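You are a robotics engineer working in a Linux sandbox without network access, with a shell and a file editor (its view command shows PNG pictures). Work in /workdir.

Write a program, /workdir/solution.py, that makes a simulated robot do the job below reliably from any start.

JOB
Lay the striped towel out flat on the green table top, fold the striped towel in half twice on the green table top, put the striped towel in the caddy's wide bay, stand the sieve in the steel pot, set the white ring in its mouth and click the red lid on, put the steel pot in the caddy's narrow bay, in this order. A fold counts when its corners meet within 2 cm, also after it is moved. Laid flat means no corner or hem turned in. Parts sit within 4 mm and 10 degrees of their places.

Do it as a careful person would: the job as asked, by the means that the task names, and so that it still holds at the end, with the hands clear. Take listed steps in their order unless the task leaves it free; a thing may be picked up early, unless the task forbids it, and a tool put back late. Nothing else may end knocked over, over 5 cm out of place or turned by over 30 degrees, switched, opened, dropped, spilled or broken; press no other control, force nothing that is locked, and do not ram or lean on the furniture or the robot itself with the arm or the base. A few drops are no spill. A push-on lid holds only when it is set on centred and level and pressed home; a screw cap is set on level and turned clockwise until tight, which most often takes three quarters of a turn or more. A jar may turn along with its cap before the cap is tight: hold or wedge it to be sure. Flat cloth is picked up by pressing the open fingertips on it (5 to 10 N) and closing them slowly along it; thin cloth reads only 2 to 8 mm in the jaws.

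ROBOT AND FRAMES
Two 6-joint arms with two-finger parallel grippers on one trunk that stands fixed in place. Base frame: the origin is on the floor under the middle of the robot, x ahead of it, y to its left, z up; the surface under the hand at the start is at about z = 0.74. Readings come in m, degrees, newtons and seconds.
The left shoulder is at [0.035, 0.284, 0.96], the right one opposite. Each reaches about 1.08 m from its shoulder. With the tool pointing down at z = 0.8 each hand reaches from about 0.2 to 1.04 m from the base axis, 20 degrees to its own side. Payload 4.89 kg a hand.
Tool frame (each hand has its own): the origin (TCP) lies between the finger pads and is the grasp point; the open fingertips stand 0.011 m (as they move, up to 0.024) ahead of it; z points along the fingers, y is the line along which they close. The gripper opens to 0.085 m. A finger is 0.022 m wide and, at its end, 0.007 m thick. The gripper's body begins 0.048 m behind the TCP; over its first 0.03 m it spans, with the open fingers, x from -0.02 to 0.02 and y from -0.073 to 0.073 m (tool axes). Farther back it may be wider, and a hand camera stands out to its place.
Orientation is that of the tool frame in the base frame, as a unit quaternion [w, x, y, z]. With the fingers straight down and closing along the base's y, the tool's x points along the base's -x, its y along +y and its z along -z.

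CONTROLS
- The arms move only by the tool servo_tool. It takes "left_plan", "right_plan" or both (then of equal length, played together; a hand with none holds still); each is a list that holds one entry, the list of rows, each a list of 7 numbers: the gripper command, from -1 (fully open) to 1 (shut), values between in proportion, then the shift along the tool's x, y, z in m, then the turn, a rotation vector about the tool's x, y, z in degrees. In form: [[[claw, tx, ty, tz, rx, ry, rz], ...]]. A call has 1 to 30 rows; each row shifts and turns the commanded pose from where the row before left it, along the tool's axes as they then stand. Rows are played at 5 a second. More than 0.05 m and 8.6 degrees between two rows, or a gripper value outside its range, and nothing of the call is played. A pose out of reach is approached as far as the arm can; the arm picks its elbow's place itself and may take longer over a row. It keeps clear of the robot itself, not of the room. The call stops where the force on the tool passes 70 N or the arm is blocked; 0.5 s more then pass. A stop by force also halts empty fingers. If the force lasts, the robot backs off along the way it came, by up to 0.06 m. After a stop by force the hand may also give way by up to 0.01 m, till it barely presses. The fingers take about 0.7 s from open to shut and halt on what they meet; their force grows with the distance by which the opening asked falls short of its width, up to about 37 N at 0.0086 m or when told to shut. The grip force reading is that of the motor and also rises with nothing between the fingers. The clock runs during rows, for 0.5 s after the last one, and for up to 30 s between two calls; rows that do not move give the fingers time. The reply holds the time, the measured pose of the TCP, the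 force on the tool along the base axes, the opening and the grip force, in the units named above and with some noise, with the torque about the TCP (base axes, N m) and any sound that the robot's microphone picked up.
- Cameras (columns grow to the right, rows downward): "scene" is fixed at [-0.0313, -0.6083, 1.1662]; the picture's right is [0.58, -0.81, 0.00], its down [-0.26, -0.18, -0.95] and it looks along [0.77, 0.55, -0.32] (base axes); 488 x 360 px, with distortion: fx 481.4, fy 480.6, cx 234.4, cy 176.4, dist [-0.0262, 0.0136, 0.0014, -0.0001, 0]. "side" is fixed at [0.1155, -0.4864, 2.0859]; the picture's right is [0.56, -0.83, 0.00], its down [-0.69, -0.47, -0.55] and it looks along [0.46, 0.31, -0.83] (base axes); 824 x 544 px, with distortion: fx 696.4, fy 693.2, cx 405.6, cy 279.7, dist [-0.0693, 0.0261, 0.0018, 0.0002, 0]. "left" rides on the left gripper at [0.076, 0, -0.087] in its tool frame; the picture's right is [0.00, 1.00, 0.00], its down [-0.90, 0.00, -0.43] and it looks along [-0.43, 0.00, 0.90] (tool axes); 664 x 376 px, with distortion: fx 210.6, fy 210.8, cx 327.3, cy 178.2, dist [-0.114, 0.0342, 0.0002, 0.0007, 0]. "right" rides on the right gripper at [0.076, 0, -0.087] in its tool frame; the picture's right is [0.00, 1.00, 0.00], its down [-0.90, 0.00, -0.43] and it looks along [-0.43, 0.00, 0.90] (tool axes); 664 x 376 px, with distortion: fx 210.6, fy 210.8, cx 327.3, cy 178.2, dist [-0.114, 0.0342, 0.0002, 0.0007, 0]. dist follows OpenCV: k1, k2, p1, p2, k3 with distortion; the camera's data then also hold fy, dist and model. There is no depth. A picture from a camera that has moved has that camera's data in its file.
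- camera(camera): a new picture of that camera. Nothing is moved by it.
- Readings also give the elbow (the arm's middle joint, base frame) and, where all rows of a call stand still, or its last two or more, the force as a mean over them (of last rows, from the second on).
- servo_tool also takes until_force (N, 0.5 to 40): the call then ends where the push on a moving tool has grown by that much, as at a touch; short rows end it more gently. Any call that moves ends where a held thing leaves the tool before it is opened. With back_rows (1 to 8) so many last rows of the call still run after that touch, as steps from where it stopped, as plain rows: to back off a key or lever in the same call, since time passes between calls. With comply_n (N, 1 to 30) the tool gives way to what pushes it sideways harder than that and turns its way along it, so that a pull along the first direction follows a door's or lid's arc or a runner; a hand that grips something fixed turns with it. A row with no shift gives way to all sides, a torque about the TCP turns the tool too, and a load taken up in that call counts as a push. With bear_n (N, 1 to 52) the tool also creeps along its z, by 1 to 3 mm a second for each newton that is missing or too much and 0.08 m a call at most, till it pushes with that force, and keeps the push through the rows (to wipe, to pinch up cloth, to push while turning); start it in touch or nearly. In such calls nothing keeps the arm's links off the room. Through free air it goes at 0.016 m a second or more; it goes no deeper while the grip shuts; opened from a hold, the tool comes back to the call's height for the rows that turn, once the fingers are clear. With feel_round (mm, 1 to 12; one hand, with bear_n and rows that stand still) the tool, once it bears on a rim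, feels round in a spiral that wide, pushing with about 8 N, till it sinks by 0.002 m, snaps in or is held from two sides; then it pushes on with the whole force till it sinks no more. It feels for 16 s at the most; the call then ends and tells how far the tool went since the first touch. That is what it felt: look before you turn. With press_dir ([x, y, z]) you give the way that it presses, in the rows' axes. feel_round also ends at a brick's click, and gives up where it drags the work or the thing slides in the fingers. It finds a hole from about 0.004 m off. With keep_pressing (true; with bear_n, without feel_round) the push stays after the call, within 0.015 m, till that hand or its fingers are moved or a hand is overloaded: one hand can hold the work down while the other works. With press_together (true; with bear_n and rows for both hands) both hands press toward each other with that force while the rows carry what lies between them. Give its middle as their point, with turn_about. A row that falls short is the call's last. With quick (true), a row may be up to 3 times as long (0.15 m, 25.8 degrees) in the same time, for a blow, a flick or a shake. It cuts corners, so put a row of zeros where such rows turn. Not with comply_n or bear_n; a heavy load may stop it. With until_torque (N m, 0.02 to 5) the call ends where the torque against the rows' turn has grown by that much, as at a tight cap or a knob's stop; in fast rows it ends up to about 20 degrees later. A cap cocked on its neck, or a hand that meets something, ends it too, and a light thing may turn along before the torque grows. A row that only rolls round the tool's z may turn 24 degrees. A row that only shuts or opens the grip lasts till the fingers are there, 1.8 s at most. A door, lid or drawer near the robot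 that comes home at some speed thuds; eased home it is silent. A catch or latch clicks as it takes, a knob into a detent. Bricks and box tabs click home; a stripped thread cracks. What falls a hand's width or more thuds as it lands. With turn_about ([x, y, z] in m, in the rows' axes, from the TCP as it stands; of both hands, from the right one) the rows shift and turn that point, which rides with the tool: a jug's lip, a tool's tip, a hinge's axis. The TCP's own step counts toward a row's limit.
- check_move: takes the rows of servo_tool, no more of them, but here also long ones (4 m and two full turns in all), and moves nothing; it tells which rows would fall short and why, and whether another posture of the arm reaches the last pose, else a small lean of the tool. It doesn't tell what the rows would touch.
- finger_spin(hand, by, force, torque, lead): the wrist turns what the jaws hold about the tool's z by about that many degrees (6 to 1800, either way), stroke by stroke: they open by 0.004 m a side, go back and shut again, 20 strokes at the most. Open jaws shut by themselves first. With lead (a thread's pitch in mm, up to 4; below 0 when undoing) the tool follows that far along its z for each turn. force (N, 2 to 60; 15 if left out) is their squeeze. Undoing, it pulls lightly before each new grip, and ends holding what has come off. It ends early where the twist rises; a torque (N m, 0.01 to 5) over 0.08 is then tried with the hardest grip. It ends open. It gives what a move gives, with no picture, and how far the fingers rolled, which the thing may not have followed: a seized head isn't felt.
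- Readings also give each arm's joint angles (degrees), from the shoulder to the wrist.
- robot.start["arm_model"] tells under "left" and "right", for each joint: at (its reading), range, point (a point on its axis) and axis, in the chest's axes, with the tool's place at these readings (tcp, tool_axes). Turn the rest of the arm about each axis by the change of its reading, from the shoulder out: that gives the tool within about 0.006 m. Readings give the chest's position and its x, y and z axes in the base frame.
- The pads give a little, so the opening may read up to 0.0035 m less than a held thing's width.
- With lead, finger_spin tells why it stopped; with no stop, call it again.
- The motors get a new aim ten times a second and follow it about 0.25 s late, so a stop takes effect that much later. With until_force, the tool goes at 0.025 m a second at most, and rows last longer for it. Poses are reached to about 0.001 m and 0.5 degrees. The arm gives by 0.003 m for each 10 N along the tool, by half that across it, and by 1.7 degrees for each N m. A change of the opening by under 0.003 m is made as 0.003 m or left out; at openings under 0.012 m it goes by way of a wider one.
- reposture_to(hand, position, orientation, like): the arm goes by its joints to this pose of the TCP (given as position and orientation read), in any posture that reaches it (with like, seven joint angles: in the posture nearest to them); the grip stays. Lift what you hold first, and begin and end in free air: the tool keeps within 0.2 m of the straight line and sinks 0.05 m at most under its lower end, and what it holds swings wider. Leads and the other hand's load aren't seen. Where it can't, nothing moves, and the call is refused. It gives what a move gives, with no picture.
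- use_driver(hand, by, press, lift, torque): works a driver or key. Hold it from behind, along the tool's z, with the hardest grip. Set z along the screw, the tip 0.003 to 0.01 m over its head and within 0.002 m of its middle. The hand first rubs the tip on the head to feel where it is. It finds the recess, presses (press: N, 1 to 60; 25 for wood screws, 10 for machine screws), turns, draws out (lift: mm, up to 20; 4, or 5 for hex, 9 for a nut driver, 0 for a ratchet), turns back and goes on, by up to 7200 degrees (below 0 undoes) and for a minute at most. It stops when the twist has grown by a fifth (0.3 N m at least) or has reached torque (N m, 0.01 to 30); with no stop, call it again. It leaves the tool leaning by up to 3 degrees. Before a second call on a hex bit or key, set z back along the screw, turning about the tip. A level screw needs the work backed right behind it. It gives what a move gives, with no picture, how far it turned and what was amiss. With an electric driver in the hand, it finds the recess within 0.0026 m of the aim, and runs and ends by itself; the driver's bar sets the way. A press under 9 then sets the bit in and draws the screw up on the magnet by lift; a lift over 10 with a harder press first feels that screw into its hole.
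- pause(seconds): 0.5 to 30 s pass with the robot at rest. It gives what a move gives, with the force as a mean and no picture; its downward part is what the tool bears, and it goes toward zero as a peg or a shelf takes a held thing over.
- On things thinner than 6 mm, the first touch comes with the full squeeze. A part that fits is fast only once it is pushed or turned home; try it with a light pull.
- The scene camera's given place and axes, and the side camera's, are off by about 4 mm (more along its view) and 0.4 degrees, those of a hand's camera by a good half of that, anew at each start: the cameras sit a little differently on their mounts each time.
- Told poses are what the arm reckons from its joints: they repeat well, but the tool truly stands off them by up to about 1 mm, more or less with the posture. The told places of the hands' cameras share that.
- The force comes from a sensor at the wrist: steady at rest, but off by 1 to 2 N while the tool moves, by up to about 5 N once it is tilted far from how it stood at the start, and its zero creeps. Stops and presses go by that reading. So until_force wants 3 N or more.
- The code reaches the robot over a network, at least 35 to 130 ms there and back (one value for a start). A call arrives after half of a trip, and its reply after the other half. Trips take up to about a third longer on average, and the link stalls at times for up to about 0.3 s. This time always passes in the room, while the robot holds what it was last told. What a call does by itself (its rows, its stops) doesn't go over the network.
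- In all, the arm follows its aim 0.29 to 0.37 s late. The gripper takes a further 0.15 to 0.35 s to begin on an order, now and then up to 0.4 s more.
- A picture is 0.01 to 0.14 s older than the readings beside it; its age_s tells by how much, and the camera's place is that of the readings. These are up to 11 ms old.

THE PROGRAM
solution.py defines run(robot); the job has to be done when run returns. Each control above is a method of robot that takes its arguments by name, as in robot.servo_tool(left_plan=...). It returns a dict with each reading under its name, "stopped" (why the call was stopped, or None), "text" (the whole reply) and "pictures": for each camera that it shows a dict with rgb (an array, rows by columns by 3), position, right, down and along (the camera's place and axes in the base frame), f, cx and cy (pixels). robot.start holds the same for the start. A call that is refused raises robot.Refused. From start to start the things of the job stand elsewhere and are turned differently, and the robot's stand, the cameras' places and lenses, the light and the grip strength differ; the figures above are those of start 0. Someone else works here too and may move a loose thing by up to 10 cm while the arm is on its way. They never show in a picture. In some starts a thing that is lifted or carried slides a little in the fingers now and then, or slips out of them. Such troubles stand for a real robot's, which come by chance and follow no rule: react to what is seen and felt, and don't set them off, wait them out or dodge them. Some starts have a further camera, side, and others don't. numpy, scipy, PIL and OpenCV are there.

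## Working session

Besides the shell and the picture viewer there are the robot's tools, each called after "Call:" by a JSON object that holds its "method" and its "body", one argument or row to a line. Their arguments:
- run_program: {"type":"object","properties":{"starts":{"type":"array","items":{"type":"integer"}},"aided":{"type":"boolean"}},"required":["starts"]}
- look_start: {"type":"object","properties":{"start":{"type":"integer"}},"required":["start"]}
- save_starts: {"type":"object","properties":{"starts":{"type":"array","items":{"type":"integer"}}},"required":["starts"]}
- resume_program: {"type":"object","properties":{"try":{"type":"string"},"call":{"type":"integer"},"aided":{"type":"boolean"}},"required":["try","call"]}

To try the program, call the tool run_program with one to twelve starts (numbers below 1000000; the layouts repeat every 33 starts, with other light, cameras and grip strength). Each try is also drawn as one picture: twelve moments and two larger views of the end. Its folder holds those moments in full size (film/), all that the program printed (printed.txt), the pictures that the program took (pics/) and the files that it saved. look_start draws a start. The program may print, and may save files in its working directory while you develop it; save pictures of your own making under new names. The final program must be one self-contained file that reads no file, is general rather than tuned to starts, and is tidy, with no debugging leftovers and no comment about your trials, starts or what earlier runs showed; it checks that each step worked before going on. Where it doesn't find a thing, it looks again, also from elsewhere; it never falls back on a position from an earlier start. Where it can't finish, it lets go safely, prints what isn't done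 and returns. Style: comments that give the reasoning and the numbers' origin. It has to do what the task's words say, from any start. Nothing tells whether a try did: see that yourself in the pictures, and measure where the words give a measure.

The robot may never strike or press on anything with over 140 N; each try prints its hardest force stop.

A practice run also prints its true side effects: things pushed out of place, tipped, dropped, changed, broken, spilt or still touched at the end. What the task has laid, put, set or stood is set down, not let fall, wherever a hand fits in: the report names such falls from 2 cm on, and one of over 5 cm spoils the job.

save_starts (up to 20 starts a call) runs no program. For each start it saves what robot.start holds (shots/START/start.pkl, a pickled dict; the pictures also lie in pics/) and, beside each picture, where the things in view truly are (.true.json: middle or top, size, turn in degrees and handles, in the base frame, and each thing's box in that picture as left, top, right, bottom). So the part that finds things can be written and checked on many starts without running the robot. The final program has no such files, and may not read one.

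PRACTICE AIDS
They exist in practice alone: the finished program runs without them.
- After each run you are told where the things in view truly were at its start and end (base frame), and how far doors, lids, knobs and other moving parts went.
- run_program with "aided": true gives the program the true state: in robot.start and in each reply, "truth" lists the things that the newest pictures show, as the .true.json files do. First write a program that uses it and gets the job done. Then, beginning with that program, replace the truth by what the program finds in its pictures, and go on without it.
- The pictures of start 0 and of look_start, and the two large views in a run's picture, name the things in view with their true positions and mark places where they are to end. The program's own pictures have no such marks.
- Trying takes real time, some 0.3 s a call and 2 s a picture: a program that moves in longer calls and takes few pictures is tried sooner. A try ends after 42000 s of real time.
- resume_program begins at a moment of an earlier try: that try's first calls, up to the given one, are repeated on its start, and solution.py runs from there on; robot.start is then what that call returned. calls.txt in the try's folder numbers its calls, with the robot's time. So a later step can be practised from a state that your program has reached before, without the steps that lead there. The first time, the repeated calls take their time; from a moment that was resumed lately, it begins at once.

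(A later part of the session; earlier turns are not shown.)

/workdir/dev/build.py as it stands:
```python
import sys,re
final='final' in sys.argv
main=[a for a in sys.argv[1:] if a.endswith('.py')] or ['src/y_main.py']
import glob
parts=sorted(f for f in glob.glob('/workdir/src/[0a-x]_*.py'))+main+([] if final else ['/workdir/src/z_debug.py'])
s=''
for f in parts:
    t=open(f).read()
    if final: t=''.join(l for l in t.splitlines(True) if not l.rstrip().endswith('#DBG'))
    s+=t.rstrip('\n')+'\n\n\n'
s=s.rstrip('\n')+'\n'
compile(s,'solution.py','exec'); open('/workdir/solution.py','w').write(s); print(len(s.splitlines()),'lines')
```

```bash
cd /workdir && cat src/d_towel.py
```

```text
# ----------------------------------------------------------------------------------------------
# Handling the towel
# ----------------------------------------------------------------------------------------------

INSET = 0.018       # from the corner along the hem, so that the 22 mm finger is wholly on the cloth
LAYER = 0.002       # the towel's thickness
OVERHANG = 0.023    # over the table's edge, for a finger to get under; at 0.04 a hem hangs straight down
BITE = 0.019        # what the jaws take of that, which leaves 4 mm between fingertips and table
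ABOVE = 0.012       # the fingertips' height over the cloth when they let a hem go
AHEAD = np.array([1.0, 0.0])
PARKED = {"left": To((0.6, 0.42, 1.02), DOWN, OPEN), "right": To((0.62, -0.25, 1.02), DOWN, OPEN)}


def tip_pose(xy, height, axes, opening=0.0):
    """The pose at which the fingertips' middle is over xy, and their lowest edge `height` over the table."""
    below = 0.011 * abs(axes[2, 0]) + (opening / 2 + 0.007) * abs(axes[2, 1])
    return at(xy, TABLE_Z + height + below) - tip_length(opening) * axes[:, 2], axes


def table_lean(hand, places, yaw):
    """The least lean about the closing line that brings the fingertips to the places, or None. A lean
    that lowers the hand's camera is kept to 34 degrees, which leaves it 5 cm over the table."""
    for lean in sorted(range(-44, 35, 2), key=abs):
        if all(reaches(hand, *tip_pose(xy, 0.01, hand_axes(yaw, lean))) for xy in places):
            return lean
    return None


def low_pose(hand, xy, height, yaw, opening=0.0):
    """Fingertips level, `height` over xy, and as upright as the reach allows."""
    p, axes = tip_pose(xy, height, hand_axes(yaw, table_lean(hand, [xy], yaw) or 0))
    return tip_pose(xy, height, within_reach(hand, p, axes), opening)


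def hem_pose(hand, xy, height, lean, pointing, side):
    """For holding a hem by its faces: the fingers lean toward `pointing` (at 90 degrees they are level)
    and close in that same upright plane. `side` puts the camera on the right (1) or on the left (-1).
    A lean back toward the robot is given up as far as the reach demands."""
    while True:
        axes = hand_axes(bearing(pointing) + 90 * side, lean, bearing(pointing))
        p = at(xy, TABLE_Z + height) - tip_length(0) * axes[:, 2]
        if lean >= 30 or reaches(hand, p, axes):
            return p, within_reach(hand, p, axes)
        lean += 1


class Hold:
    """Where a hand takes a near hem by its faces: `inset` in from the right (side 1) or left (-1) corner."""

    def __init__(self, hand, side, inset):
        self.hand, self.side, self.inset = hand, side, inset


class Pinch:
    """A place to pinch cloth. The inner finger comes down at `anchor` and stays there, so that the
    rest of the towel isn't pulled; the other comes down further along `outward` and sweeps in."""

    def __init__(self, hand, anchor, outward, opening, slack=45):
        self.hand, self.anchor, self.opening = hand, np.asarray(anchor, float), opening
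        # Of the two yaws that close along `outward`, the one with the camera away from the other hand.
        ahead = radial(hand, anchor) + (20 if hand == "right" else -20)
        self.square = ahead + wrap(bearing(outward) - 90 - ahead, 180)
        away = self.square + wrap(radial(hand, anchor) - self.square, 180)
        # Where reach is short, the closing line is turned so that the lean is away from the shoulder.
        for given in range(0, slack + 1, 5):
            self.yaw = self.square + np.sign(away - self.square) * min(given, abs(away - self.square))
            side = heading(self.yaw + 90)
            self.outward = side if side @ outward > 0 else -side
            self.lean = table_lean(hand, [self.anchor, self.anchor + self.outward * opening / 2], self.yaw)
            if self.lean is not None:
                break

    def possible(self):
        return self.lean is not None

    def ready(self, dip=0):
        """The pose with the open fingertips just over the cloth; `dip` lowers the outer one."""
        axes = turn(at(across(self.outward), 0), dip) @ hand_axes(self.yaw, self.lean)
        return tip_pose(self.anchor + self.outward * self.opening / 2, 0.005, axes, self.opening)


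def hem_pinch(hand, place, outward, bite):
    """A pinch that takes `bite` of the hem at `place`; the outer finger starts just off the cloth."""
    return Pinch(hand, place - bite * outward, outward, bite + 0.006)


def hem_pinches(ends, bite=0.034):
    """Pinches for both hands at the left and the right end of a long hem."""
    left, right = ends
    along = unit(left.xy - right.xy)
    outward = -across(along) * np.sign(across(along) @ (left.short + right.short))
    return [hem_pinch(h, c.xy - s * along * (INSET if c.score else INSET + 0.005), outward, bite)
            for h, c, s in zip(HANDS, ends, (1, -1))]


def corner_pinch(hand, corner):
    """A pinch that straddles a corner 2.2 cm in from its tip, where it is as wide as the jaws."""
    centre, side = corner.xy + 0.022 * corner.inward, across(corner.inward)
    side = side * np.sign(side @ heading(radial(hand, centre)))
    pinch = Pinch(hand, centre, side, 0.044, slack=90)
    pinch.anchor = centre - pinch.outward * pinch.opening / 2
    return pinch


LONG_HEM = [Hold("left", -1, INSET), Hold("right", 1, INSET)]


def facing(hand, yaw, direction, wanted):
    """The yaw that turns a direction in the held cloth as wanted, as far as the wrist comfortably goes."""
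    ahead = 20 if hand == "right" else -10
    return ahead + np.clip(wrap(yaw + bearing(wanted) - bearing(direction) - ahead), -125, 125)


class TowelJob:
    def __init__(self, arms):
        self.arms = arms
        self.front = self.right = self.left = None      # the free part of the table
        self.middle = None                              # where the towel is laid out

    def travel(self, ways):
        """Moves empty hands; those that are low first rise over the tallest thing on the table."""
        clear = TABLE_Z + 0.13
        now = {h: self.arms.aim[h][0] for h in ways}
        if any(p[2] < clear - 0.01 for p in now.values()):
            ways = {h: [To(at(now[h], max(now[h][2], clear)))] + way for h, way in ways.items()}
        return self.arms.move(ways, quick=True)

    # ---- looking

    def view(self, near, hand="left", height=1.05, park=True, layers=1):
        """A map from above. It is clear of the fingers from 0.19 behind `near` to 0.18 ahead of it."""
        ways = {h: [PARKED[h]] for h in HANDS if h != hand and park}
        self.travel({hand: [To(*carry_pose(hand, at(near, height)), OPEN), To()], **ways})
        return Map(self.arms.picture(hand), TABLE_Z + layers * LAYER)

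    def look(self, near, height=1.05, layers=1):
        """The towel as seen from above, from higher up or elsewhere if it isn't wholly in view."""
        lookouts = [(0.8, 0.25), (0.9, 0.1), (0.78, -0.05)]
        for attempt in range(5):
            towel = Towel(self.view(near, height=height + 0.03 * attempt, layers=layers))
            dbg_towel(towel)  #DBG
            if towel.found and (towel.whole or attempt >= 3):
                return towel
            if towel.found:
                near = (towel.rim.min(0) + towel.rim.max(0)) / 2
                near[0] = min(near[0] - 0.02 * attempt, 0.92)
            elif lookouts:
                near = lookouts.pop(0)
        raise Trouble("the towel wasn't found on the table")

    def survey(self):
        """Finds the towel, the table's front edge and the free stretch between the other things."""
        seen = [Towel(Map(self.arms.robot.start["pictures"][h])) for h in HANDS]
        near = max((t for t in seen if t.found), key=lambda t: t.area, default=None)
        near = np.array([0.85, 0.2]) if near is None else near.centre
        towel = self.look(np.array([min(near[0] - 0.06, 0.86), near[1]]))
        things = towel.view.xy[np.any(blobs(towel.obstacles, 0.0004 / towel.view.cell ** 2), 0)]
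        self.front = self.view((0.78, towel.centre[1]), height=1.0, layers=0).front_edge(towel.centre[1])
        ys = things[(things[:, 0] > self.front + 0.02) & (things[:, 0] < self.front + 0.4), 1]
        self.right = max(ys[ys < towel.centre[1]], default=towel.centre[1] - 0.3)
        self.left = min(ys[ys > towel.centre[1]], default=towel.centre[1] + 0.3)
        # The right hand is the one short of reach, so the towel goes only 6 cm clear of that side.
        self.middle = np.array([self.front + 0.035 + TOWEL_SHORT / 2, self.right + 0.065 + TOWEL_LONG / 2])
        log('survey', self.front, self.right, self.left, self.middle)  #DBG
        return towel

    # ---- taking hold and letting go

    def hover(self, *pinches):
        ways = {}
        for pinch in pinches:
            p, axes = pinch.ready()
            ways[pinch.hand] = [To(p - 0.05 * axes[:, 2] + 0.015 * UP, axes, pinch.opening), To()]
        return self.travel(ways)

    def pinch(self, *pinches, dip=0):
        """From hovering, presses the open fingertips on the cloth and closes them along it. True if
        every hand then holds cloth; if not, all have let go."""
        arms, down, shut = self.arms, {}, {}
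        for pinch in pinches:
            p, axes = pinch.ready(dip)
            down[pinch.hand] = [To(p + 0.012 * UP, axes, rows=2), To(p)]
            p = p - 0.004 * UP
            sweep = pinch.opening / 2 * at(pinch.outward, np.sin(np.radians(dip)))
            # The gripper follows about a row later than the arm, so it is sent off a row earlier.
            shut[pinch.hand] = [To(p), To(), To(opening=0.8 * pinch.opening), To(p - 0.8 * sweep, opening=0, rows=4),
                                To(p - sweep), To(rows=2)]
        hands = list(down)
        if arms.move(down):
            arms.move(shut, bear_n=7)
            if any(arms.width(h) > 0.012 for h in hands):
                arms.pause()
            if self.holding(*hands):
                return True
        arms.move({h: [To(arms.aim[h][0] + 0.012 * UP), To(opening=0.04), To(),
                       To(arms.aim[h][0] + 0.06 * UP, rows=2)] for h in hands})
        return False

    def holding(self, *hands):
        """Cloth reads 2 to 8 mm in the jaws (a small loop less), empty jaws 0."""
        return all(0.0005 < self.arms.width(h) < 0.02 and self.arms.opening[h] == 0 for h in hands)

    def let_go(self, outward, length):
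        """Opens a little and draws the jaws outward, so that the inner finger lays the held end over."""
        ways = {}
        for hand, direction in outward.items():
            p = self.arms.aim[hand][0] + length * at(direction, 0)
            ways[hand] = [To(opening=0.022), To(), To(p, rows=4), To(p + 0.05 * UP, rows=2)]
        self.arms.move(ways)

    # ---- spreading

    def yaw(self, hand):
        return tilt_and_yaw(hand, *self.arms.aim[hand])[1]

    def trail(self, hand, yaw):
        """Lifts the towel till it hangs free from one hand, then lowers it toward that hand's side, so
        that its lowest corners trail behind. True if the hand still holds it."""
        arms, side = self.arms, 1 if hand == "left" else -1
        x, y = self.front + 0.14, self.right + 0.11 if hand == "left" else self.left - 0.16
        top = np.hypot(TOWEL_LONG, TOWEL_SHORT) + 0.04
        now = arms.aim[hand][0]
        way = [To(at(now, max(now[2], TABLE_Z + 0.2)))]
        for shift, height in ((0, top), (0.1, top - 0.08), (0.24, top - 0.2), (0.42, top - 0.36)):
            way.append(To(*carry_pose(hand, (x, y + side * shift, TABLE_Z + height), yaw), rows=4))
        arms.move({hand: way})
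        return self.holding(hand)

    def put_down(self, trailing=False):
        """With one hand or none left on the towel, it is laid along the table and let go."""
        arms = self.arms
        held = [h for h in HANDS if self.holding(h)]
        held = held[:1]
        self.travel({h: [To(opening=0.04), PARKED[h]] for h in HANDS if h not in held})
        for hand in held:
            if trailing or self.trail(hand, np.clip(self.yaw(hand), -90, 90)):
                xy = np.array([self.front + 0.14, np.clip(arms.aim[hand][0][1], self.right + 0.1, self.left - 0.1)])
                arms.move({hand: [To(*low_pose(hand, xy, 0.04, self.yaw(hand)), rows=4)]})
                self.let_go({hand: AHEAD}, 0.0)

    def hang_and_trail(self, corner):
        """Lifts the towel by one corner and trails it. The right hand takes a corner of the trailing
        end, the one on the same long hem if it shows, and both lay the towel out."""
        arms = self.arms
        first = corner_pinch("left", corner)
        if not (self.hover(first) and self.pinch(first)):
            return
        yaw = facing("left", first.yaw, corner.inward, (0, -1))
        if not self.trail("left", yaw):
            return self.put_down()
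        end = Towel(self.view((self.front + 0.17, self.right + 0.19), "right", 1.0, park=False))
        dbg_towel(end)  #DBG
        if not end.found:
            return self.put_down(trailing=True)
        held = arms.aim["left"][0][:2]
        tip = end.tip(end.rim[end.rim[:, 1].argmin()])
        corners = [c for c in end.corners() if c.score > 0.4 and c.xy[1] < tip.xy[1] + 0.14]
        on_hem = [c for c in corners if c.xy[1] > tip.xy[1] + 0.035 and unit(held - c.xy) @ c.long > 0.8]
        choice = on_hem + [c for c in corners if c.xy[1] < tip.xy[1] + 0.035] + [tip]
        # The hands keep 22 cm apart, and both fingers have to come down on the table.
        pinches = [corner_pinch("right", c) for c in choice if c.xy[1] < held[1] - 0.22 and c.xy[0] > self.front + 0.01]
        second = next((p for p in pinches if p.possible()), None)
        log('trail', [(c.xy.round(3).tolist(), round(float(c.score), 2)) for c in choice], 'on_hem', len(on_hem), second and (second.yaw, second.lean))  #DBG
        if not (second and self.hover(second) and self.pinch(second) and self.holding("left")):
            return self.put_down(trailing=True)
        self.lay({"left": yaw, "right": second.yaw}, min(dist(arms.aim["left"][0], arms.aim["right"][0]) - 0.03, 0.42))

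    def lay(self, yaws, span, bite=0.034, stretch=True):
        """Lifts the towel clear with both hands, pulls it taut between them, lets it hang in front of
        the table and draws it back on over the edge, which combs out what has curled in."""
        arms, end = self.arms, self.middle[0] + TOWEL_SHORT / 2 - bite - 0.45 * ABOVE

        def both(x, height, rows=1):
            places = {h: np.array([x, self.middle[1] + s * span / 2]) for h, s in zip(HANDS, (1, -1))}
            return {h: To(*low_pose(h, places[h], height, yaws[h]), rows=rows) for h in HANDS}

        def play(*stations, **options):
            return arms.move({h: [s[h] for s in stations] for h in HANDS}, **options)

        rise = {h: To(arms.aim[h][0] + max(0, TABLE_Z + 0.12 - arms.aim[h][0][2]) * UP) for h in HANDS}
        if not (play(rise, both(self.front + 0.1, 0.3, 5)) and self.holding(*HANDS)):
< truncated lines 282-285 >
...    play(both(self.front + 0.1, 0.3), until_force=3)
            # A hem gives about 4 mm for each newton; all but a little of that is handed back.
            pull = (arms.force("right")[1] - arms.force("left")[1]) / 2
            tips = [arms.aim[h][0] + tip_length(0) * arms.aim[h][1][:, 2] for h in HANDS]
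            span = tips[0][1] - tips[1][1] - 0.004 * max(0, pull - 0.7)
            log('span', span, pull)  #DBG
        if not self.holding(*HANDS):
            return self.put_down()
        # Held closer together than a long hem's ends, it would hang too deep to come back on in full.
        out = [both(self.front - 0.07, 0.26), both(self.front - 0.06, 0.1, 4)] if span > 0.32 else [both(self.front + 0.05, 0.42)]
        back = [both(end - 0.11, 0.09, 7), both(end - 0.04, 0.04, 3), both(end, ABOVE, 3)]
        if not (play(*out, *back) and self.holding(*HANDS)):
            return self.put_down()
        self.let_go({h: AHEAD for h in HANDS}, bite + 0.45 * ABOVE)

    def lay_by_hem(self, ends):
        """Takes the two ends of a long hem and lays the towel out from it."""
        left, right = ends
        # Two clean corners a full hem apart need no stretching.
        clean = min(c.score for c in ends) > 0.45 and dist(left.xy, right.xy) > TOWEL_LONG - 0.005
        inward = unit(left.short + right.short)
        if clean and inward[0] > 0.95 and self.in_lane(left.xy, right.xy):
            log('hem', 'faces', [(c.xy.round(3).tolist(), round(float(c.score), 2)) for c in ends])  #DBG
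            places = self.take_at_edge(LONG_HEM, [left.xy, right.xy], inward, 1)
            if places:
                self.arms.move({k.hand: self.lift(k, p, AHEAD, 0.2) for k, p in zip(LONG_HEM, places)})
                self.lay({"left": -90, "right": 90}, dist(*places), BITE, stretch=False)
            if places is not None:
                return
        pinches = hem_pinches(ends)
        log('hem', clean, [(c.xy.round(3).tolist(), round(float(c.score), 2)) for c in ends], [(round(p.yaw), p.lean) for p in pinches])  #DBG
        if all(p.possible() for p in pinches) and self.hover(*pinches) and self.pinch(*pinches):
            swing = 90 - bearing(left.xy - right.xy)
            self.lay({p.hand: p.yaw + swing for p in pinches}, dist(pinches[0].anchor, pinches[1].anchor), stretch=not clean)

    def in_lane(self, left, right):
        """Whether hands at these two places keep clear of the other things on the table."""
        return self.right + 0.015 < right[1] and left[1] < self.left - 0.015

    def spread(self, towel):
        """Lays the towel out from a long hem until it is flat. Where none shows, or where that has
        stopped helping, it is hung by a corner and laid out afresh."""
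        patience = 4
        for _ in range(VAR['rounds']):
            if towel.flat():
                return towel
            corners, before = towel.corners(), towel.area
            hems = [e for e in towel.long_hems(corners) if all(p.possible() for p in hem_pinches(e))]
            if hems and patience > 0:
                self.lay_by_hem(hems[0])
                towel = self.look(self.middle)
                patience -= 1 if towel.area > min(before + 0.008, 0.88 * TOWEL_LONG * TOWEL_SHORT) else 2
            else:
                corners = [c for c in corners + towel.tips() if corner_pinch("left", c).possible()]
                if not corners:
                    raise Trouble("the towel lies out of reach")
                log('hang', corners[0].xy, corners[0].score)  #DBG
                self.hang_and_trail(corners[0])
                towel, patience = self.look(self.middle), 4
        if not towel.flat():
            raise Trouble("the towel doesn't lie flat")
        return towel

    # ---- taking a hem by its faces. A pinch leaves a crease that stands up by 2 cm; this leaves none.

    def over(self, starts, layers, opening=0.0):
        """Brings the fingertips 5 cm over {hand: (xy, yaw)}."""
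        return self.travel({h: [To(*low_pose(h, xy, layers * LAYER + 0.05, yaw, opening), opening), To()]
                            for h, (xy, yaw) in starts.items()})

    def slide(self, paths, layers):
        """Presses the fingertips on the cloth and slides it along {hand: [(xy, yaw), ...]}. The pads
        grip it better than the layers grip each other, and those better than the table."""
        arms = self.arms

        def station(hand, place, height, rows):
            return To(*low_pose(hand, place[0], layers * LAYER + height, place[1], arms.opening[hand]), rows=rows)

        arms.move({h: [station(h, path[0], 0.015, 2), station(h, path[0], 0.003, 1)] for h, path in paths.items()})
        arms.move({h: [station(h, path[0], -0.002, 1), To(rows=2)] + [station(h, p, -0.002, 3) for p in path[1:]] + [To()]
                   for h, path in paths.items()}, bear_n=4)
        arms.move({h: [To(arms.aim[h][0] + 0.015 * UP), To(arms.aim[h][0] + 0.06 * UP)] for h in paths})

    def take_at_edge(self, holds, corners, inward, layers):
        """Draws the near hem a little over the table's edge and takes it with level fingers. Gives the
        fingertips' places; [] if the jaws came up empty, None if a corner wasn't where it had been seen."""
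        arms, along = self.arms, across(inward)
        yaws = [bearing(inward) + 90 * k.side for k in holds]
        # A single hand pulls on the middle of the folded towel's width, so as not to turn it.
        presses = [0.045 * inward + k.side * (0.025 if len(holds) > 1 else TOWEL_SHORT / 4) * along for k in holds]
        self.over({k.hand: (c + p, yaw) for k, c, p, yaw in zip(holds, corners, presses, yaws)}, layers)
        pictures = [arms.picture(k.hand) for k in holds]
        seen = [corner_near(picture, c, -inward - k.side * along, TABLE_Z + layers * LAYER, self.front)
                for picture, k, c in zip(pictures, holds, corners)]
        if any(s is None or dist(s, c) > 0.02 for s, c in zip(seen, corners)):
            return None
        fronts = [edge_near(picture, self.front, s[1] - 0.03 * k.side) for picture, k, s in zip(pictures, holds, seen)]
        self.front = float(np.mean(fronts))
        grips = [s + k.side * k.inset * along for k, s in zip(holds, seen)]
        if len(holds) > 1:
            swing, y = -bearing(inward), (grips[0][1] + grips[1][1]) / 2
            goals = [np.array([x - OVERHANG, y - k.side * dist(*grips) / 2]) for k, x in zip(holds, fronts)]
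        else:
            swing, goals = 0, [grips[0] + (fronts[0] - OVERHANG - grips[0][0]) / inward[0] * inward]
        spin = turn(UP, swing)[:2, :2]
        self.slide({k.hand: [(s + p, yaw), (goal + spin @ (s + p - grip), yaw + swing)]
                    for k, s, p, yaw, grip, goal in zip(holds, seen, presses, yaws, grips, goals)}, layers)
        inward = spin @ inward
        places = [goal + BITE * inward for goal in goals]
        log('edge', fronts, [p.round(4).tolist() for p in places], bearing(inward))  #DBG

        def station(k, xy, height, lean, rows=1):
            return To(*hem_pose(k.hand, xy, layers * LAYER / 2 + height, lean, inward, k.side), 0.04, rows)

        arms.move({k.hand: [station(k, p - 0.05 * inward, 0.08, 45), station(k, p - 0.06 * inward, 0, 88), To()]
                   for k, p in zip(holds, places)}, quick=True)
        arms.move({k.hand: [station(k, p - 0.012 * inward, 0, 88, 2), station(k, p, 0, 88, 2)] for k, p in zip(holds, places)})
        hands = [k.hand for k in holds]
        dbg_pics(arms, hands)  #DBG
        arms.move({h: [To(opening=0)] for h in hands})
        dbg_pics(arms, hands)  #DBG
        if self.holding(*hands):
            return places
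        arms.move({k.hand: [To(opening=0.04), station(k, p - 0.06 * inward, 0, 88), station(k, p - 0.06 * inward, 0.15, 45)]
                   for k, p in zip(holds, places)})
        return []

    @staticmethod
    def lift(hold, place, inward, height, ahead=0.0):
        """The way up from the edge. The fingers keep in line with the cloth, which hangs as a chain does."""
        return [To(*hem_pose(hold.hand, place + ahead * h / height * inward, h, lean, inward, hold.side), rows=3)
                for h, lean in ((0.03, 52), (0.075, 30), (height, 12))]

    def set_down(self, hands, outward):
        """Opens and draws the jaws off a hem that is held just over its place."""
        arms, way = self.arms, 0.03 * unit(at(outward, VAR['rise']))
        arms.move({h: [To(opening=0.02), To(), To(arms.aim[h][0] + way, rows=4), To(arms.aim[h][0] + way + 0.05 * UP, rows=2)]
                   for h in hands})

    # ---- folding

    def fold(self, towel, holds, layers):
        """Folds the near end of the towel onto its far end. True if it was carried through."""
        arms, level = self.arms, TABLE_Z + layers * LAYER
        near_right, near_left, far_left, far_right = towel.frame()
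        depth = (far_left + far_right - near_left - near_right) / 2
        inward, half = unit(depth), dist(depth, 0) / 2
        places = self.take_at_edge(holds, [near_right if k.side > 0 else near_left for k in holds], inward, layers)
        if not places:
            return False
        inward = AHEAD if len(holds) > 1 else inward
        along, hands = across(inward), [k.hand for k in holds]
        # Lifting the hem by half the length draws the far end in, so the crease comes 3 cm from the edge.
        free, above = half - BITE, VAR['above']
        # The curve that the cloth hangs in when it is let go puts the hem a third of its height further.
        short = BITE + 0.33 * above

        def station(k, xy, height, lean, rows):
            return To(*hem_pose(k.hand, xy, 2 * layers * LAYER + height, lean, inward, k.side), rows=rows)

        ways = {}
        for k, p in zip(holds, places):
            crease = p + 0.034 * inward
            ways[k.hand] = self.lift(k, p, inward, 1.08 * half) + [
                station(k, crease + 0.25 * free * inward, 0.93 * free, -5, 3),
                station(k, crease + 0.55 * free * inward, 0.68 * free, -20, 3),
                station(k, crease + (free - 0.04) * inward, 0.055, -30, 3), To()]
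        if not (arms.move(ways) and self.holding(*hands)):
            self.set_down(hands, inward)
            return False
        ways = {}
        for k, p in zip(holds, places):
            guess = p + (0.034 + half) * inward - k.side * k.inset * along
            corner = corner_near(arms.picture(k.hand), guess, inward - k.side * along, level, self.front)
            end = (guess if corner is None else corner) + k.side * k.inset * along - short * inward
            ways[k.hand] = [station(k, end - 0.01 * inward, above + 0.02, -30, 3), station(k, end, above, -30, 3), To()]
            log('release', k.hand, end, np.degrees(np.arcsin(ways[k.hand][1].axes[0, 2])))  #DBG
        arms.move(ways)
        dbg_pics(arms, hands)  #DBG
        self.set_down(hands, inward)
        dbg_pics(arms, hands)  #DBG
        return True

    def turn_strip(self, towel):
        """Turns the once folded towel under both hands, so that its right end comes to the table's edge."""
        near_right, near_left, far_left, far_right = towel.frame()
        length = (near_left + far_left - near_right - far_right) / 2
        start, span = (near_right + far_right) / 2 + 0.045 * unit(length), dist(length, 0) - 0.08
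        # The left arm has to pass the right wrist. In the arm model that leaves 6 cm at least if the
        # strip ends at this y, 8 degrees askew, and each hand presses 2.2 cm to its own side.
        y, askew, aside = np.clip(0.17, self.right + 0.1, self.left - 0.15), 8, 0.022
        paths = {"left": [], "right": []}
        for part in np.linspace(0, 1, 6):
            angle = bearing(length) + part * (askew - bearing(length))
            along = heading(angle)
            # The end's near corner slides along just behind the edge.
            x = self.front + 0.01 + along @ [0.045, TOWEL_SHORT / 4]
            xy = start + [min(1, 2 * part), part] * (np.array([x, y]) - start)
            paths["right"].append((xy - aside * across(along), angle))
            paths["left"].append((xy + span * along + aside * across(along), angle))
        self.over({h: path[0] for h, path in paths.items()}, 2, 0.05)
        self.slide(paths, 2)
        return np.array([self.front + 0.2, y + 0.02])

    # ---- putting away

    def turn_packet(self, towel):
        near_right, near_left, far_left, far_right = frame = towel.frame()
        centre, yaw = frame.mean(0), bearing(far_left + far_right - near_left - near_right)
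        goal = np.array([self.front + 0.015 + TOWEL_LONG / 4, centre[1]])
        path = [(centre, yaw + 90)] + [(goal + [x, 0], a) for x, a in ((0.02, 60), (0.02, 0), (0.02, -60), (0, -90))]
        self.travel({"left": [PARKED["left"]]})
        self.over({"right": path[0]}, 4, 0.07)
        self.slide({"right": path}, 4)
        return goal

    def stow(self, towel, caddy):
        arms = self.arms
        near_right, near_left, far_left, far_right = towel.frame()
        depth = (far_left + far_right - near_left - near_right) / 2
        inward, length, width = unit(depth), dist(depth, 0), dist(near_left + far_left, near_right + far_right) / 2
        hold = Hold("right", 1, width / 2 + VAR['off'])
        self.travel({"left": [PARKED["left"]]})
        places = self.take_at_edge([hold], [near_right], inward, 4)
        if not places:
            return False
        along = across(caddy.narrow_side)
        along = along * np.sign(along[0])
        hang, floor = length - BITE, CADDY_FLOOR + 2 * LAYER
        landing = caddy.wide_bay + (length / 2 - 0.004) * along + VAR['off'] * across(along)

        def station(back, height, lean, rows):
            return To(*hem_pose("right", landing - back * along, height, lean, along, 1), rows=rows)

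        # The lowest end is carried 9 cm high, over the tallest of the parts.
        way = self.lift(hold, places[0], inward, hang + 0.02, ahead=0.1)
        way.append(To(*hem_pose("right", places[0] + 0.14 * inward, hang + 0.09, 5, inward, 1), rows=3))
        way += [station(-0.075 if VAR['comb'] else 0, hang + 0.09, 5, 14), To(rows=2)]
        arms.move({"right": way})
        dbg_pics(arms, ["scene", "right"])  #DBG
        if VAR['comb']:
            way = [station(-0.075, hang + 0.008, 5, 4), station(0, hang - 0.015, 10, 5), station(0.07, hang - 0.07, 15, 4)]
        else:
            way = [station(0, hang + 0.015, 5, 4), station(0.035, hang - 0.01, 10, 4), station(0.08, hang - 0.05, 15, 3)]
        above = VAR['above']
        arms.move({"right": way + [station(hang - 0.055, 0.07, 25, 3), station(hang - 0.33 * above, floor + LAYER + above, 30, 4), To()]})
        dbg_pics(arms, ["right"])  #DBG
        p, axes = arms.aim["right"]
        arms.move({"right": [To(opening=0.022), To(), To(p - 0.03 * axes[:, 2], rows=4), To(p - 0.08 * axes[:, 2], rows=2)]})
        dbg_pics(arms, ["right"])  #DBG
        return True
```

```bash
cd /workdir && cat src/a_geom.py src/b_move.py src/z_debug.py
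```

```text
import cv2
import numpy as np
from scipy.spatial.transform import Rotation

# ----------------------------------------------------------------------------------------------
# Geometry. Lengths are in m, angles in degrees, all in the base frame.
# ----------------------------------------------------------------------------------------------

HANDS = ("left", "right")
TABLE_Z = 0.74                     # given with the task; every contact with the top is made by force
UP = np.array([0.0, 0.0, 1.0])
DOWN = np.diag([-1.0, 1.0, -1.0])  # fingers down, closing along y, camera on the robot's side
OPEN = 0.085

# From the arm model: where each arm's first axis meets shoulder height, the sideways offset of the
# wrist, the two wrist links (the second with the hand) and the upper arm plus forearm (0.817).
ARM_BASE = {"left": np.array([0.06, 0.42, 0.96]), "right": np.array([0.06, -0.42, 0.96])}
WRIST_OFFSET, WRIST_LINK, HAND_LENGTH = 0.127, 0.1, 0.242
ARM_SPAN = 0.805                   # keeps the elbow some 20 degrees short of straight


class Trouble(Exception):
    """A step can't be finished; the text says what is amiss."""


def unit(v):
    v = np.asarray(v, float)
    return v / max(np.linalg.norm(v), 1e-9)


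def dist(a, b):
    return float(np.linalg.norm(np.asarray(a, float) - np.asarray(b, float)))


def heading(deg):
    return np.array([np.cos(np.radians(deg)), np.sin(np.radians(deg))])


def bearing(v):
    return float(np.degrees(np.arctan2(v[1], v[0])))


def across(v):
    """v turned a quarter turn anticlockwise."""
    return np.array([-v[1], v[0]])


def wrap(deg, period=360.0):
    return (deg + period / 2) % period - period / 2


def at(xy, z):
    return np.array([xy[0], xy[1], z], float)


def turn(axis, deg):
    return Rotation.from_rotvec(unit(axis) * np.radians(deg)).as_matrix()


def hand_axes(yaw=0.0, lean=0.0, toward=None):
    """Fingers down, turned by yaw, then leant so that they point to the bearing `toward`.

    Without `toward` the lean is about the closing line, which keeps both fingertips level.
    """
    h = heading(yaw if toward is None else toward)
    return turn([h[1], -h[0], 0], lean) @ turn(UP, yaw) @ DOWN


def tip_length(opening):
    """How far the fingertips stand ahead of the TCP: a 57 mm link, fitted to 0.011 and 0.024."""
    s = opening / 2 / 0.057 - 0.11
    return 0.024 - 0.057 * (1 - np.sqrt(1 - s * s))


def radial(hand, p):
    return bearing(np.asarray(p)[:2] - ARM_BASE[hand][:2])


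def arm_heading(hand, p):
    """The bearing of upper arm and forearm; the wrist stands off their plane, toward the other arm."""
    swing = np.degrees(np.arcsin(min(1.0, WRIST_OFFSET / dist(p[:2], ARM_BASE[hand][:2]))))
    return radial(hand, p) + (swing if hand == "left" else -swing)


def reaches(hand, p, axes, spare=0.0):
    """Whether upper arm and forearm span the way to the wrist for this pose of the TCP."""
    wrist = np.asarray(p) - HAND_LENGTH * axes[:, 2]
    along = heading(arm_heading(hand, wrist))
    w = wrist - ARM_BASE[hand] - WRIST_LINK * unit(np.cross(axes[:, 2], at(across(along), 0)))
    return np.hypot(w[:2] @ along, w[2]) < ARM_SPAN + spare


def within_reach(hand, p, axes, spare=0.0):
    """The axes, leant away from the shoulder by as little as it takes to get to p."""
    pivot = at(-across(heading(radial(hand, p))), 0)
    for lean in range(90):
        if reaches(hand, p, turn(pivot, lean) @ axes, spare):
            return turn(pivot, lean) @ axes
    return axes


def carry_pose(hand, p, yaw=0.0):
    """The most upright pose at p."""
    return np.array(p, float), within_reach(hand, p, hand_axes(yaw))


def tilt_and_yaw(hand, p, axes):
    """An orientation as its tilt from straight down (a rotation vector) and its yaw. The last joint
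    turns 175 degrees to each side of the arm's own heading, so the yaw is counted from there."""
    tilt = unit(np.cross(-UP, axes[:, 2])) * np.arccos(np.clip(-axes[2, 2], -1, 1))
    upright = Rotation.from_rotvec(-tilt).as_matrix() @ axes
    ahead = arm_heading(hand, p)
    return tilt, ahead + wrap(bearing(upright[:, 1]) - 90 - ahead)


def project(picture, points):
    """Pixels of points in a picture; NaN behind the camera or far outside its field."""
    d = np.asarray(points, float) - picture["position"]
    depth = d @ picture["along"]
    depth = np.where(depth > 1e-3, depth, np.nan)
    x, y = d @ picture["right"] / depth, d @ picture["down"] / depth
    k1, k2, p1, p2, k3 = picture["dist"]
    r2 = x * x + y * y
    k = np.where(r2 < 4.5, 1 + r2 * (k1 + r2 * (k2 + r2 * k3)), np.nan)
    u = x * k + 2 * p1 * x * y + p2 * (r2 + 2 * x * x)
    v = y * k + p1 * (r2 + 2 * y * y) + 2 * p2 * x * y
    return np.stack([picture["cx"] + picture["f"] * u, picture["cy"] + picture["fy"] * v], -1)


# ----------------------------------------------------------------------------------------------
# Moving
# ----------------------------------------------------------------------------------------------

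class To:
    """A waypoint. What is left out stays as it is; `rows` is the least time, in fifths of a second."""

    def __init__(self, p=None, axes=None, opening=None, rows=1):
        self.p, self.axes, self.opening, self.rows = p, axes, opening, rows


class Arms:
    """Turns waypoints in the base frame into servo_tool's rows and keeps the latest readings."""

    def __init__(self, robot):
        self.robot, self.reply = robot, robot.start
        self.aim = {h: self.pose(h) for h in HANDS}
        self.opening = {h: min(OPEN, self.width(h)) for h in HANDS}
        self.opening = {h: 0.0 if self.reply[h + '_gripper_force'] > 20 else self.opening[h] for h in HANDS}  #DBG

    def pose(self, hand):
        w, x, y, z = self.reply[hand + "_orientation"]
        return np.array(self.reply[hand + "_position"]), Rotation.from_quat([x, y, z, w]).as_matrix()

    def width(self, hand):
        return self.reply[hand + "_gripper_width"]

    def force(self, hand):
        return np.array(self.reply.get(hand + "_mean force", self.reply[hand + "_ft_force"]))

    def heard(self):
        return " ".join(line for line in self.reply["text"].splitlines() if line.startswith("heard"))

    def picture(self, camera):
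        reply = self.robot.camera(camera=camera)
        dbg_picture(camera, reply)  #DBG
        return reply["pictures"][camera]

    def pause(self, seconds=0.5):
        self.reply = self.robot.pause(seconds=seconds)
        dbg_call(self, 'pause', HANDS)  #DBG

    def rows(self, ways, quick):
        """The rows for {hand: [To, ...]}, with the hands' legs in step; the aims go along with them.

        Tilt and yaw are blended apart, which keeps the wrist off its stop, and wherever a pose on the
        way would be out of reach the hand leans until it isn't.
        """
        # A little under servo_tool's limits of 0.05 m and 8.6 degrees a row; quick rows may be longer.
        step, swing = (0.09, 20.0) if quick else (0.045, 8.3)
        rows = {h: [] for h in ways}

        def play(goals):
            spins = {h: Rotation.from_matrix(self.aim[h][1].T @ g[1]).as_rotvec(degrees=True) for h, g in goals.items()}
            count = max(1, int(np.ceil(max(dist(s, 0) for s in spins.values()) / swing)))
            for hand, (p, axes, opening) in goals.items():
                shift, now = (p - self.aim[hand][0]) / count, self.aim[hand][1]
                for width in np.linspace(self.opening[hand], opening, count + 1)[1:]:
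                    claw = np.clip(1 - 2 * width / OPEN, -1, 1)
                    rows[hand].append([float(v) for v in (claw, *(now.T @ shift), *(spins[hand] / count))])
                    now = now @ Rotation.from_rotvec(spins[hand] / count, degrees=True).as_matrix()
                self.aim[hand], self.opening[hand] = (p, axes), opening

        for i in range(max(map(len, ways.values()))):
            legs, count = {}, 1
            for hand, way in ways.items():
                to = way[i] if i < len(way) else To()
                start = (*self.aim[hand], self.opening[hand])
                end = [old if new is None else np.asarray(new, float) for old, new in zip(start, (to.p, to.axes, to.opening))]
                legs[hand] = [np.hstack([p, *tilt_and_yaw(hand, p, axes), width]) for p, axes, width in (start, end)]
                change = legs[hand][1] - legs[hand][0]
                twist = np.hypot(np.degrees(dist(change[3:6], 0)), change[6])
                count = max(count, to.rows, int(np.ceil(max(dist(change[:3], 0) / step, 1.1 * twist / swing))))
            for part in np.linspace(0, 1, count + 1)[1:]:
                goals = {}
                for hand, (start, end) in legs.items():
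                    x = start + part * (end - start)
                    axes = Rotation.from_rotvec(x[3:6]).as_matrix() @ hand_axes(x[6])
                    goals[hand] = x[:3], within_reach(hand, x[:3], axes, spare=0.006), x[7]
                play(goals)
        return rows

    def move(self, ways, **options):
        """Plays {hand: [To, ...]}. True if nothing cut the move short."""
        rows = self.rows(ways, options.get("quick"))
        whole = True
        for first in range(0, len(next(iter(rows.values()))), 30):
            plans = {h + "_plan": [r[first:first + 30]] for h, r in rows.items()}
            self.reply = self.robot.servo_tool(**plans, **options)
            dbg_call(self, f'{len(next(iter(plans.values()))[0])} rows {options or ""}', ways)  #DBG
            if self.reply["stopped"] or "out of reach" in self.reply["text"]:
                whole = False
                break
        for hand in ways:
            # Rows go on from the robot's last aim, not from the reading, so the aim is only taken
            # from the reading where the two have parted by more than the arm's lag.
            p, axes = self.pose(hand)
            off = dist(p, self.aim[hand][0])
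            twist = np.degrees(Rotation.from_matrix(axes.T @ self.aim[hand][1]).magnitude())
            if "bear_n" in options:
                self.aim[hand] = p + 0.0003 * options["bear_n"] * axes[:, 2], self.aim[hand][1]
            elif not whole or off > 0.008 or twist > 3:
                self.aim[hand] = p, axes
                whole = False
        return whole


def draw_towel(t, corners=(), label='', marks=(), box=(0.58,1.14,-0.14,0.58), k=1.0):
    v=t.view; im=v.rgb[:,:,::-1].copy(); im[~v.seen]//=3
    im=cv2.resize(im,None,fx=k,fy=k,interpolation=cv2.INTER_CUBIC)
    P=lambda xy:(int(round(((xy[1]-v.origin[1])/v.cell+.5)*k-.5)),int(round(((xy[0]-v.origin[0])/v.cell+.5)*k-.5)))
    if t.found:
        cv2.polylines(im,[np.array([P(p) for p in t.rim])],True,(255,0,255),1)
        for c in corners:
            cv2.line(im,P(c.xy),P(c.xy+0.03*c.short),(0,0,255),1); cv2.line(im,P(c.xy),P(c.xy+0.05*c.long),(0,255,255),1)
            cv2.putText(im,f'{c.score:.2f}',P(c.xy-0.02*c.inward-[0,0.02]),0,0.35,(0,0,0),1)
    for m in marks: cv2.circle(im,P(m),3,(0,0,255),1)
    a=P((box[0],box[2])); b=P((box[1],box[3])); im=im[max(a[1],0):b[1],max(a[0],0):b[0]].copy()
    cv2.putText(im,label,(3,12),0,0.4,(0,0,0),3); cv2.putText(im,label,(3,12),0,0.4,(0,255,255),1)
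    return im


import time as _time, os as _os, json as _json
np.set_printoptions(precision=4, suppress=True, linewidth=200)
_DBG = {'n': 0, 't': 0.0, 'k': 0, 'quiet': False}
RESUME = False
VAR = {}
def log(*a):
    if _DBG['quiet']: return
    with open('log.txt', 'a') as f:
        print(*[np.round(x, 4).tolist() if isinstance(x, (np.ndarray, np.floating, float)) else x for x in a], file=f)
def dbg_call(arms, what, hands):
    r = arms.reply; _DBG['n'] += 1
    extra = [l for l in r['text'].split('\n') if not l.startswith(('left_', 'right_', 'chest', 'time_s')) and 'joints allow' not in l]
    log(f"[{_DBG['n']}] t={r['time_s']} +{r['time_s']-_DBG['t']:.1f} {what}", *[f"| {h[0]} {r[h+'_position']} e={np.round(1000*(arms.pose(h)[0]-arms.aim[h][0]),1).tolist()} F={np.round(arms.force(h),1).tolist()} w={r[h+'_gripper_width']}" for h in hands], *(['!!', r['stopped']] if r['stopped'] else []), *extra)
    _DBG['t'] = r['time_s']
def dbg_picture(camera, r):
    _DBG['n'] += 1; log(f"[{_DBG['n']}] cam {camera}")
    _DBG['truth'] = {x['name']: x for x in r.get('truth', [])}
    for x in r.get('truth', []):
        if 'towel' in x['name'] and not _DBG.get('notowel'):
            c = np.array(x['own_corners']); d = lambda i, j: round(1000*dist(c[i], c[j]))
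            log('   TRUE', c, 'open', x['lies_open'], 'top', x['top_z'], 'd01,23,03,12,02,13', [d(0,1), d(2,3), d(0,3), d(1,2), d(0,2), d(1,3)])
def dbg_truth(arms):
    if 'truth' in arms.robot.start: arms.picture('scene')
def dbg_towel(t, name=''):
    _DBG['k'] += 1
    tr = _DBG.get('truth', {}).get('striped towel')
    cv2.imwrite(f"v{_DBG['n']:03d}.png", draw_towel(t, t.corners() if t.found else (), f"{_DBG['n']} {t.area/0.108:.2f}" if t.found else '', marks=tr['own_corners'] if tr else (), k=1.5))
_PN = {'sieve': 'brass sieve', 'ring': 'splash ring', 'lid': 'washer lid', 'pot': 'steel pot'}
def dbg_part(part, xy):
    t = _DBG.get('truth', {}).get(_PN[part.name])
    if t: log('   PART', part.name, 'err mm', np.round(1000*(xy - t['centre'][:2]), 1))
def dbg_parts(arms):
    if 'truth' not in arms.robot.start: return
    arms.picture('right')
    for k, n in _PN.items():
        t = _DBG['truth'].get(n)
        if t: log('   TRUE', k, t['centre'], t['tilt'], t['foot_top_z'])
def dbg_pics(arms, cams):
    for c in cams:
        try: arms.picture(c)
        except Exception as e: log('nocam', c)
def dbg_corner(view, cloth, guess, corner, bare):
    tr = _DBG.get('truth', {}).get('striped towel')
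    im = view.rgb[:, :, ::-1].copy(); k = 2
    im = cv2.resize(im, None, fx=k, fy=k, interpolation=cv2.INTER_CUBIC)
    P = lambda xy: (int(round(((xy[1]-view.origin[1])/view.cell+.5)*k-.5)), int(round(((xy[0]-view.origin[0])/view.cell+.5)*k-.5)))
    cv2.polylines(im, [np.array([P(p) for p in view.place(outline(cloth))])], True, (255, 0, 255), 1)
    cv2.circle(im, P(corner), 5, (0, 255, 255), 1)
    err = ''
    if tr:
        for c in tr['own_corners']: cv2.circle(im, P(c), 3, (0, 0, 255), 1)
        err = np.round(1000*min((corner - c[:2] for c in tr['own_corners']), key=np.linalg.norm))
    log('   corner', corner, 'vs guess', np.round(1000*(corner-guess)), 'vs true', err, 'bare', bare)
    cv2.imwrite(f"c{_DBG['n']:03d}.png", im)
```

```bash
cd /workdir && python3 dev/build.py dev/e6.py && echo 0 > /tmp/ctr && cat /tmp/ctr
```

```text
1588 lines
0
```

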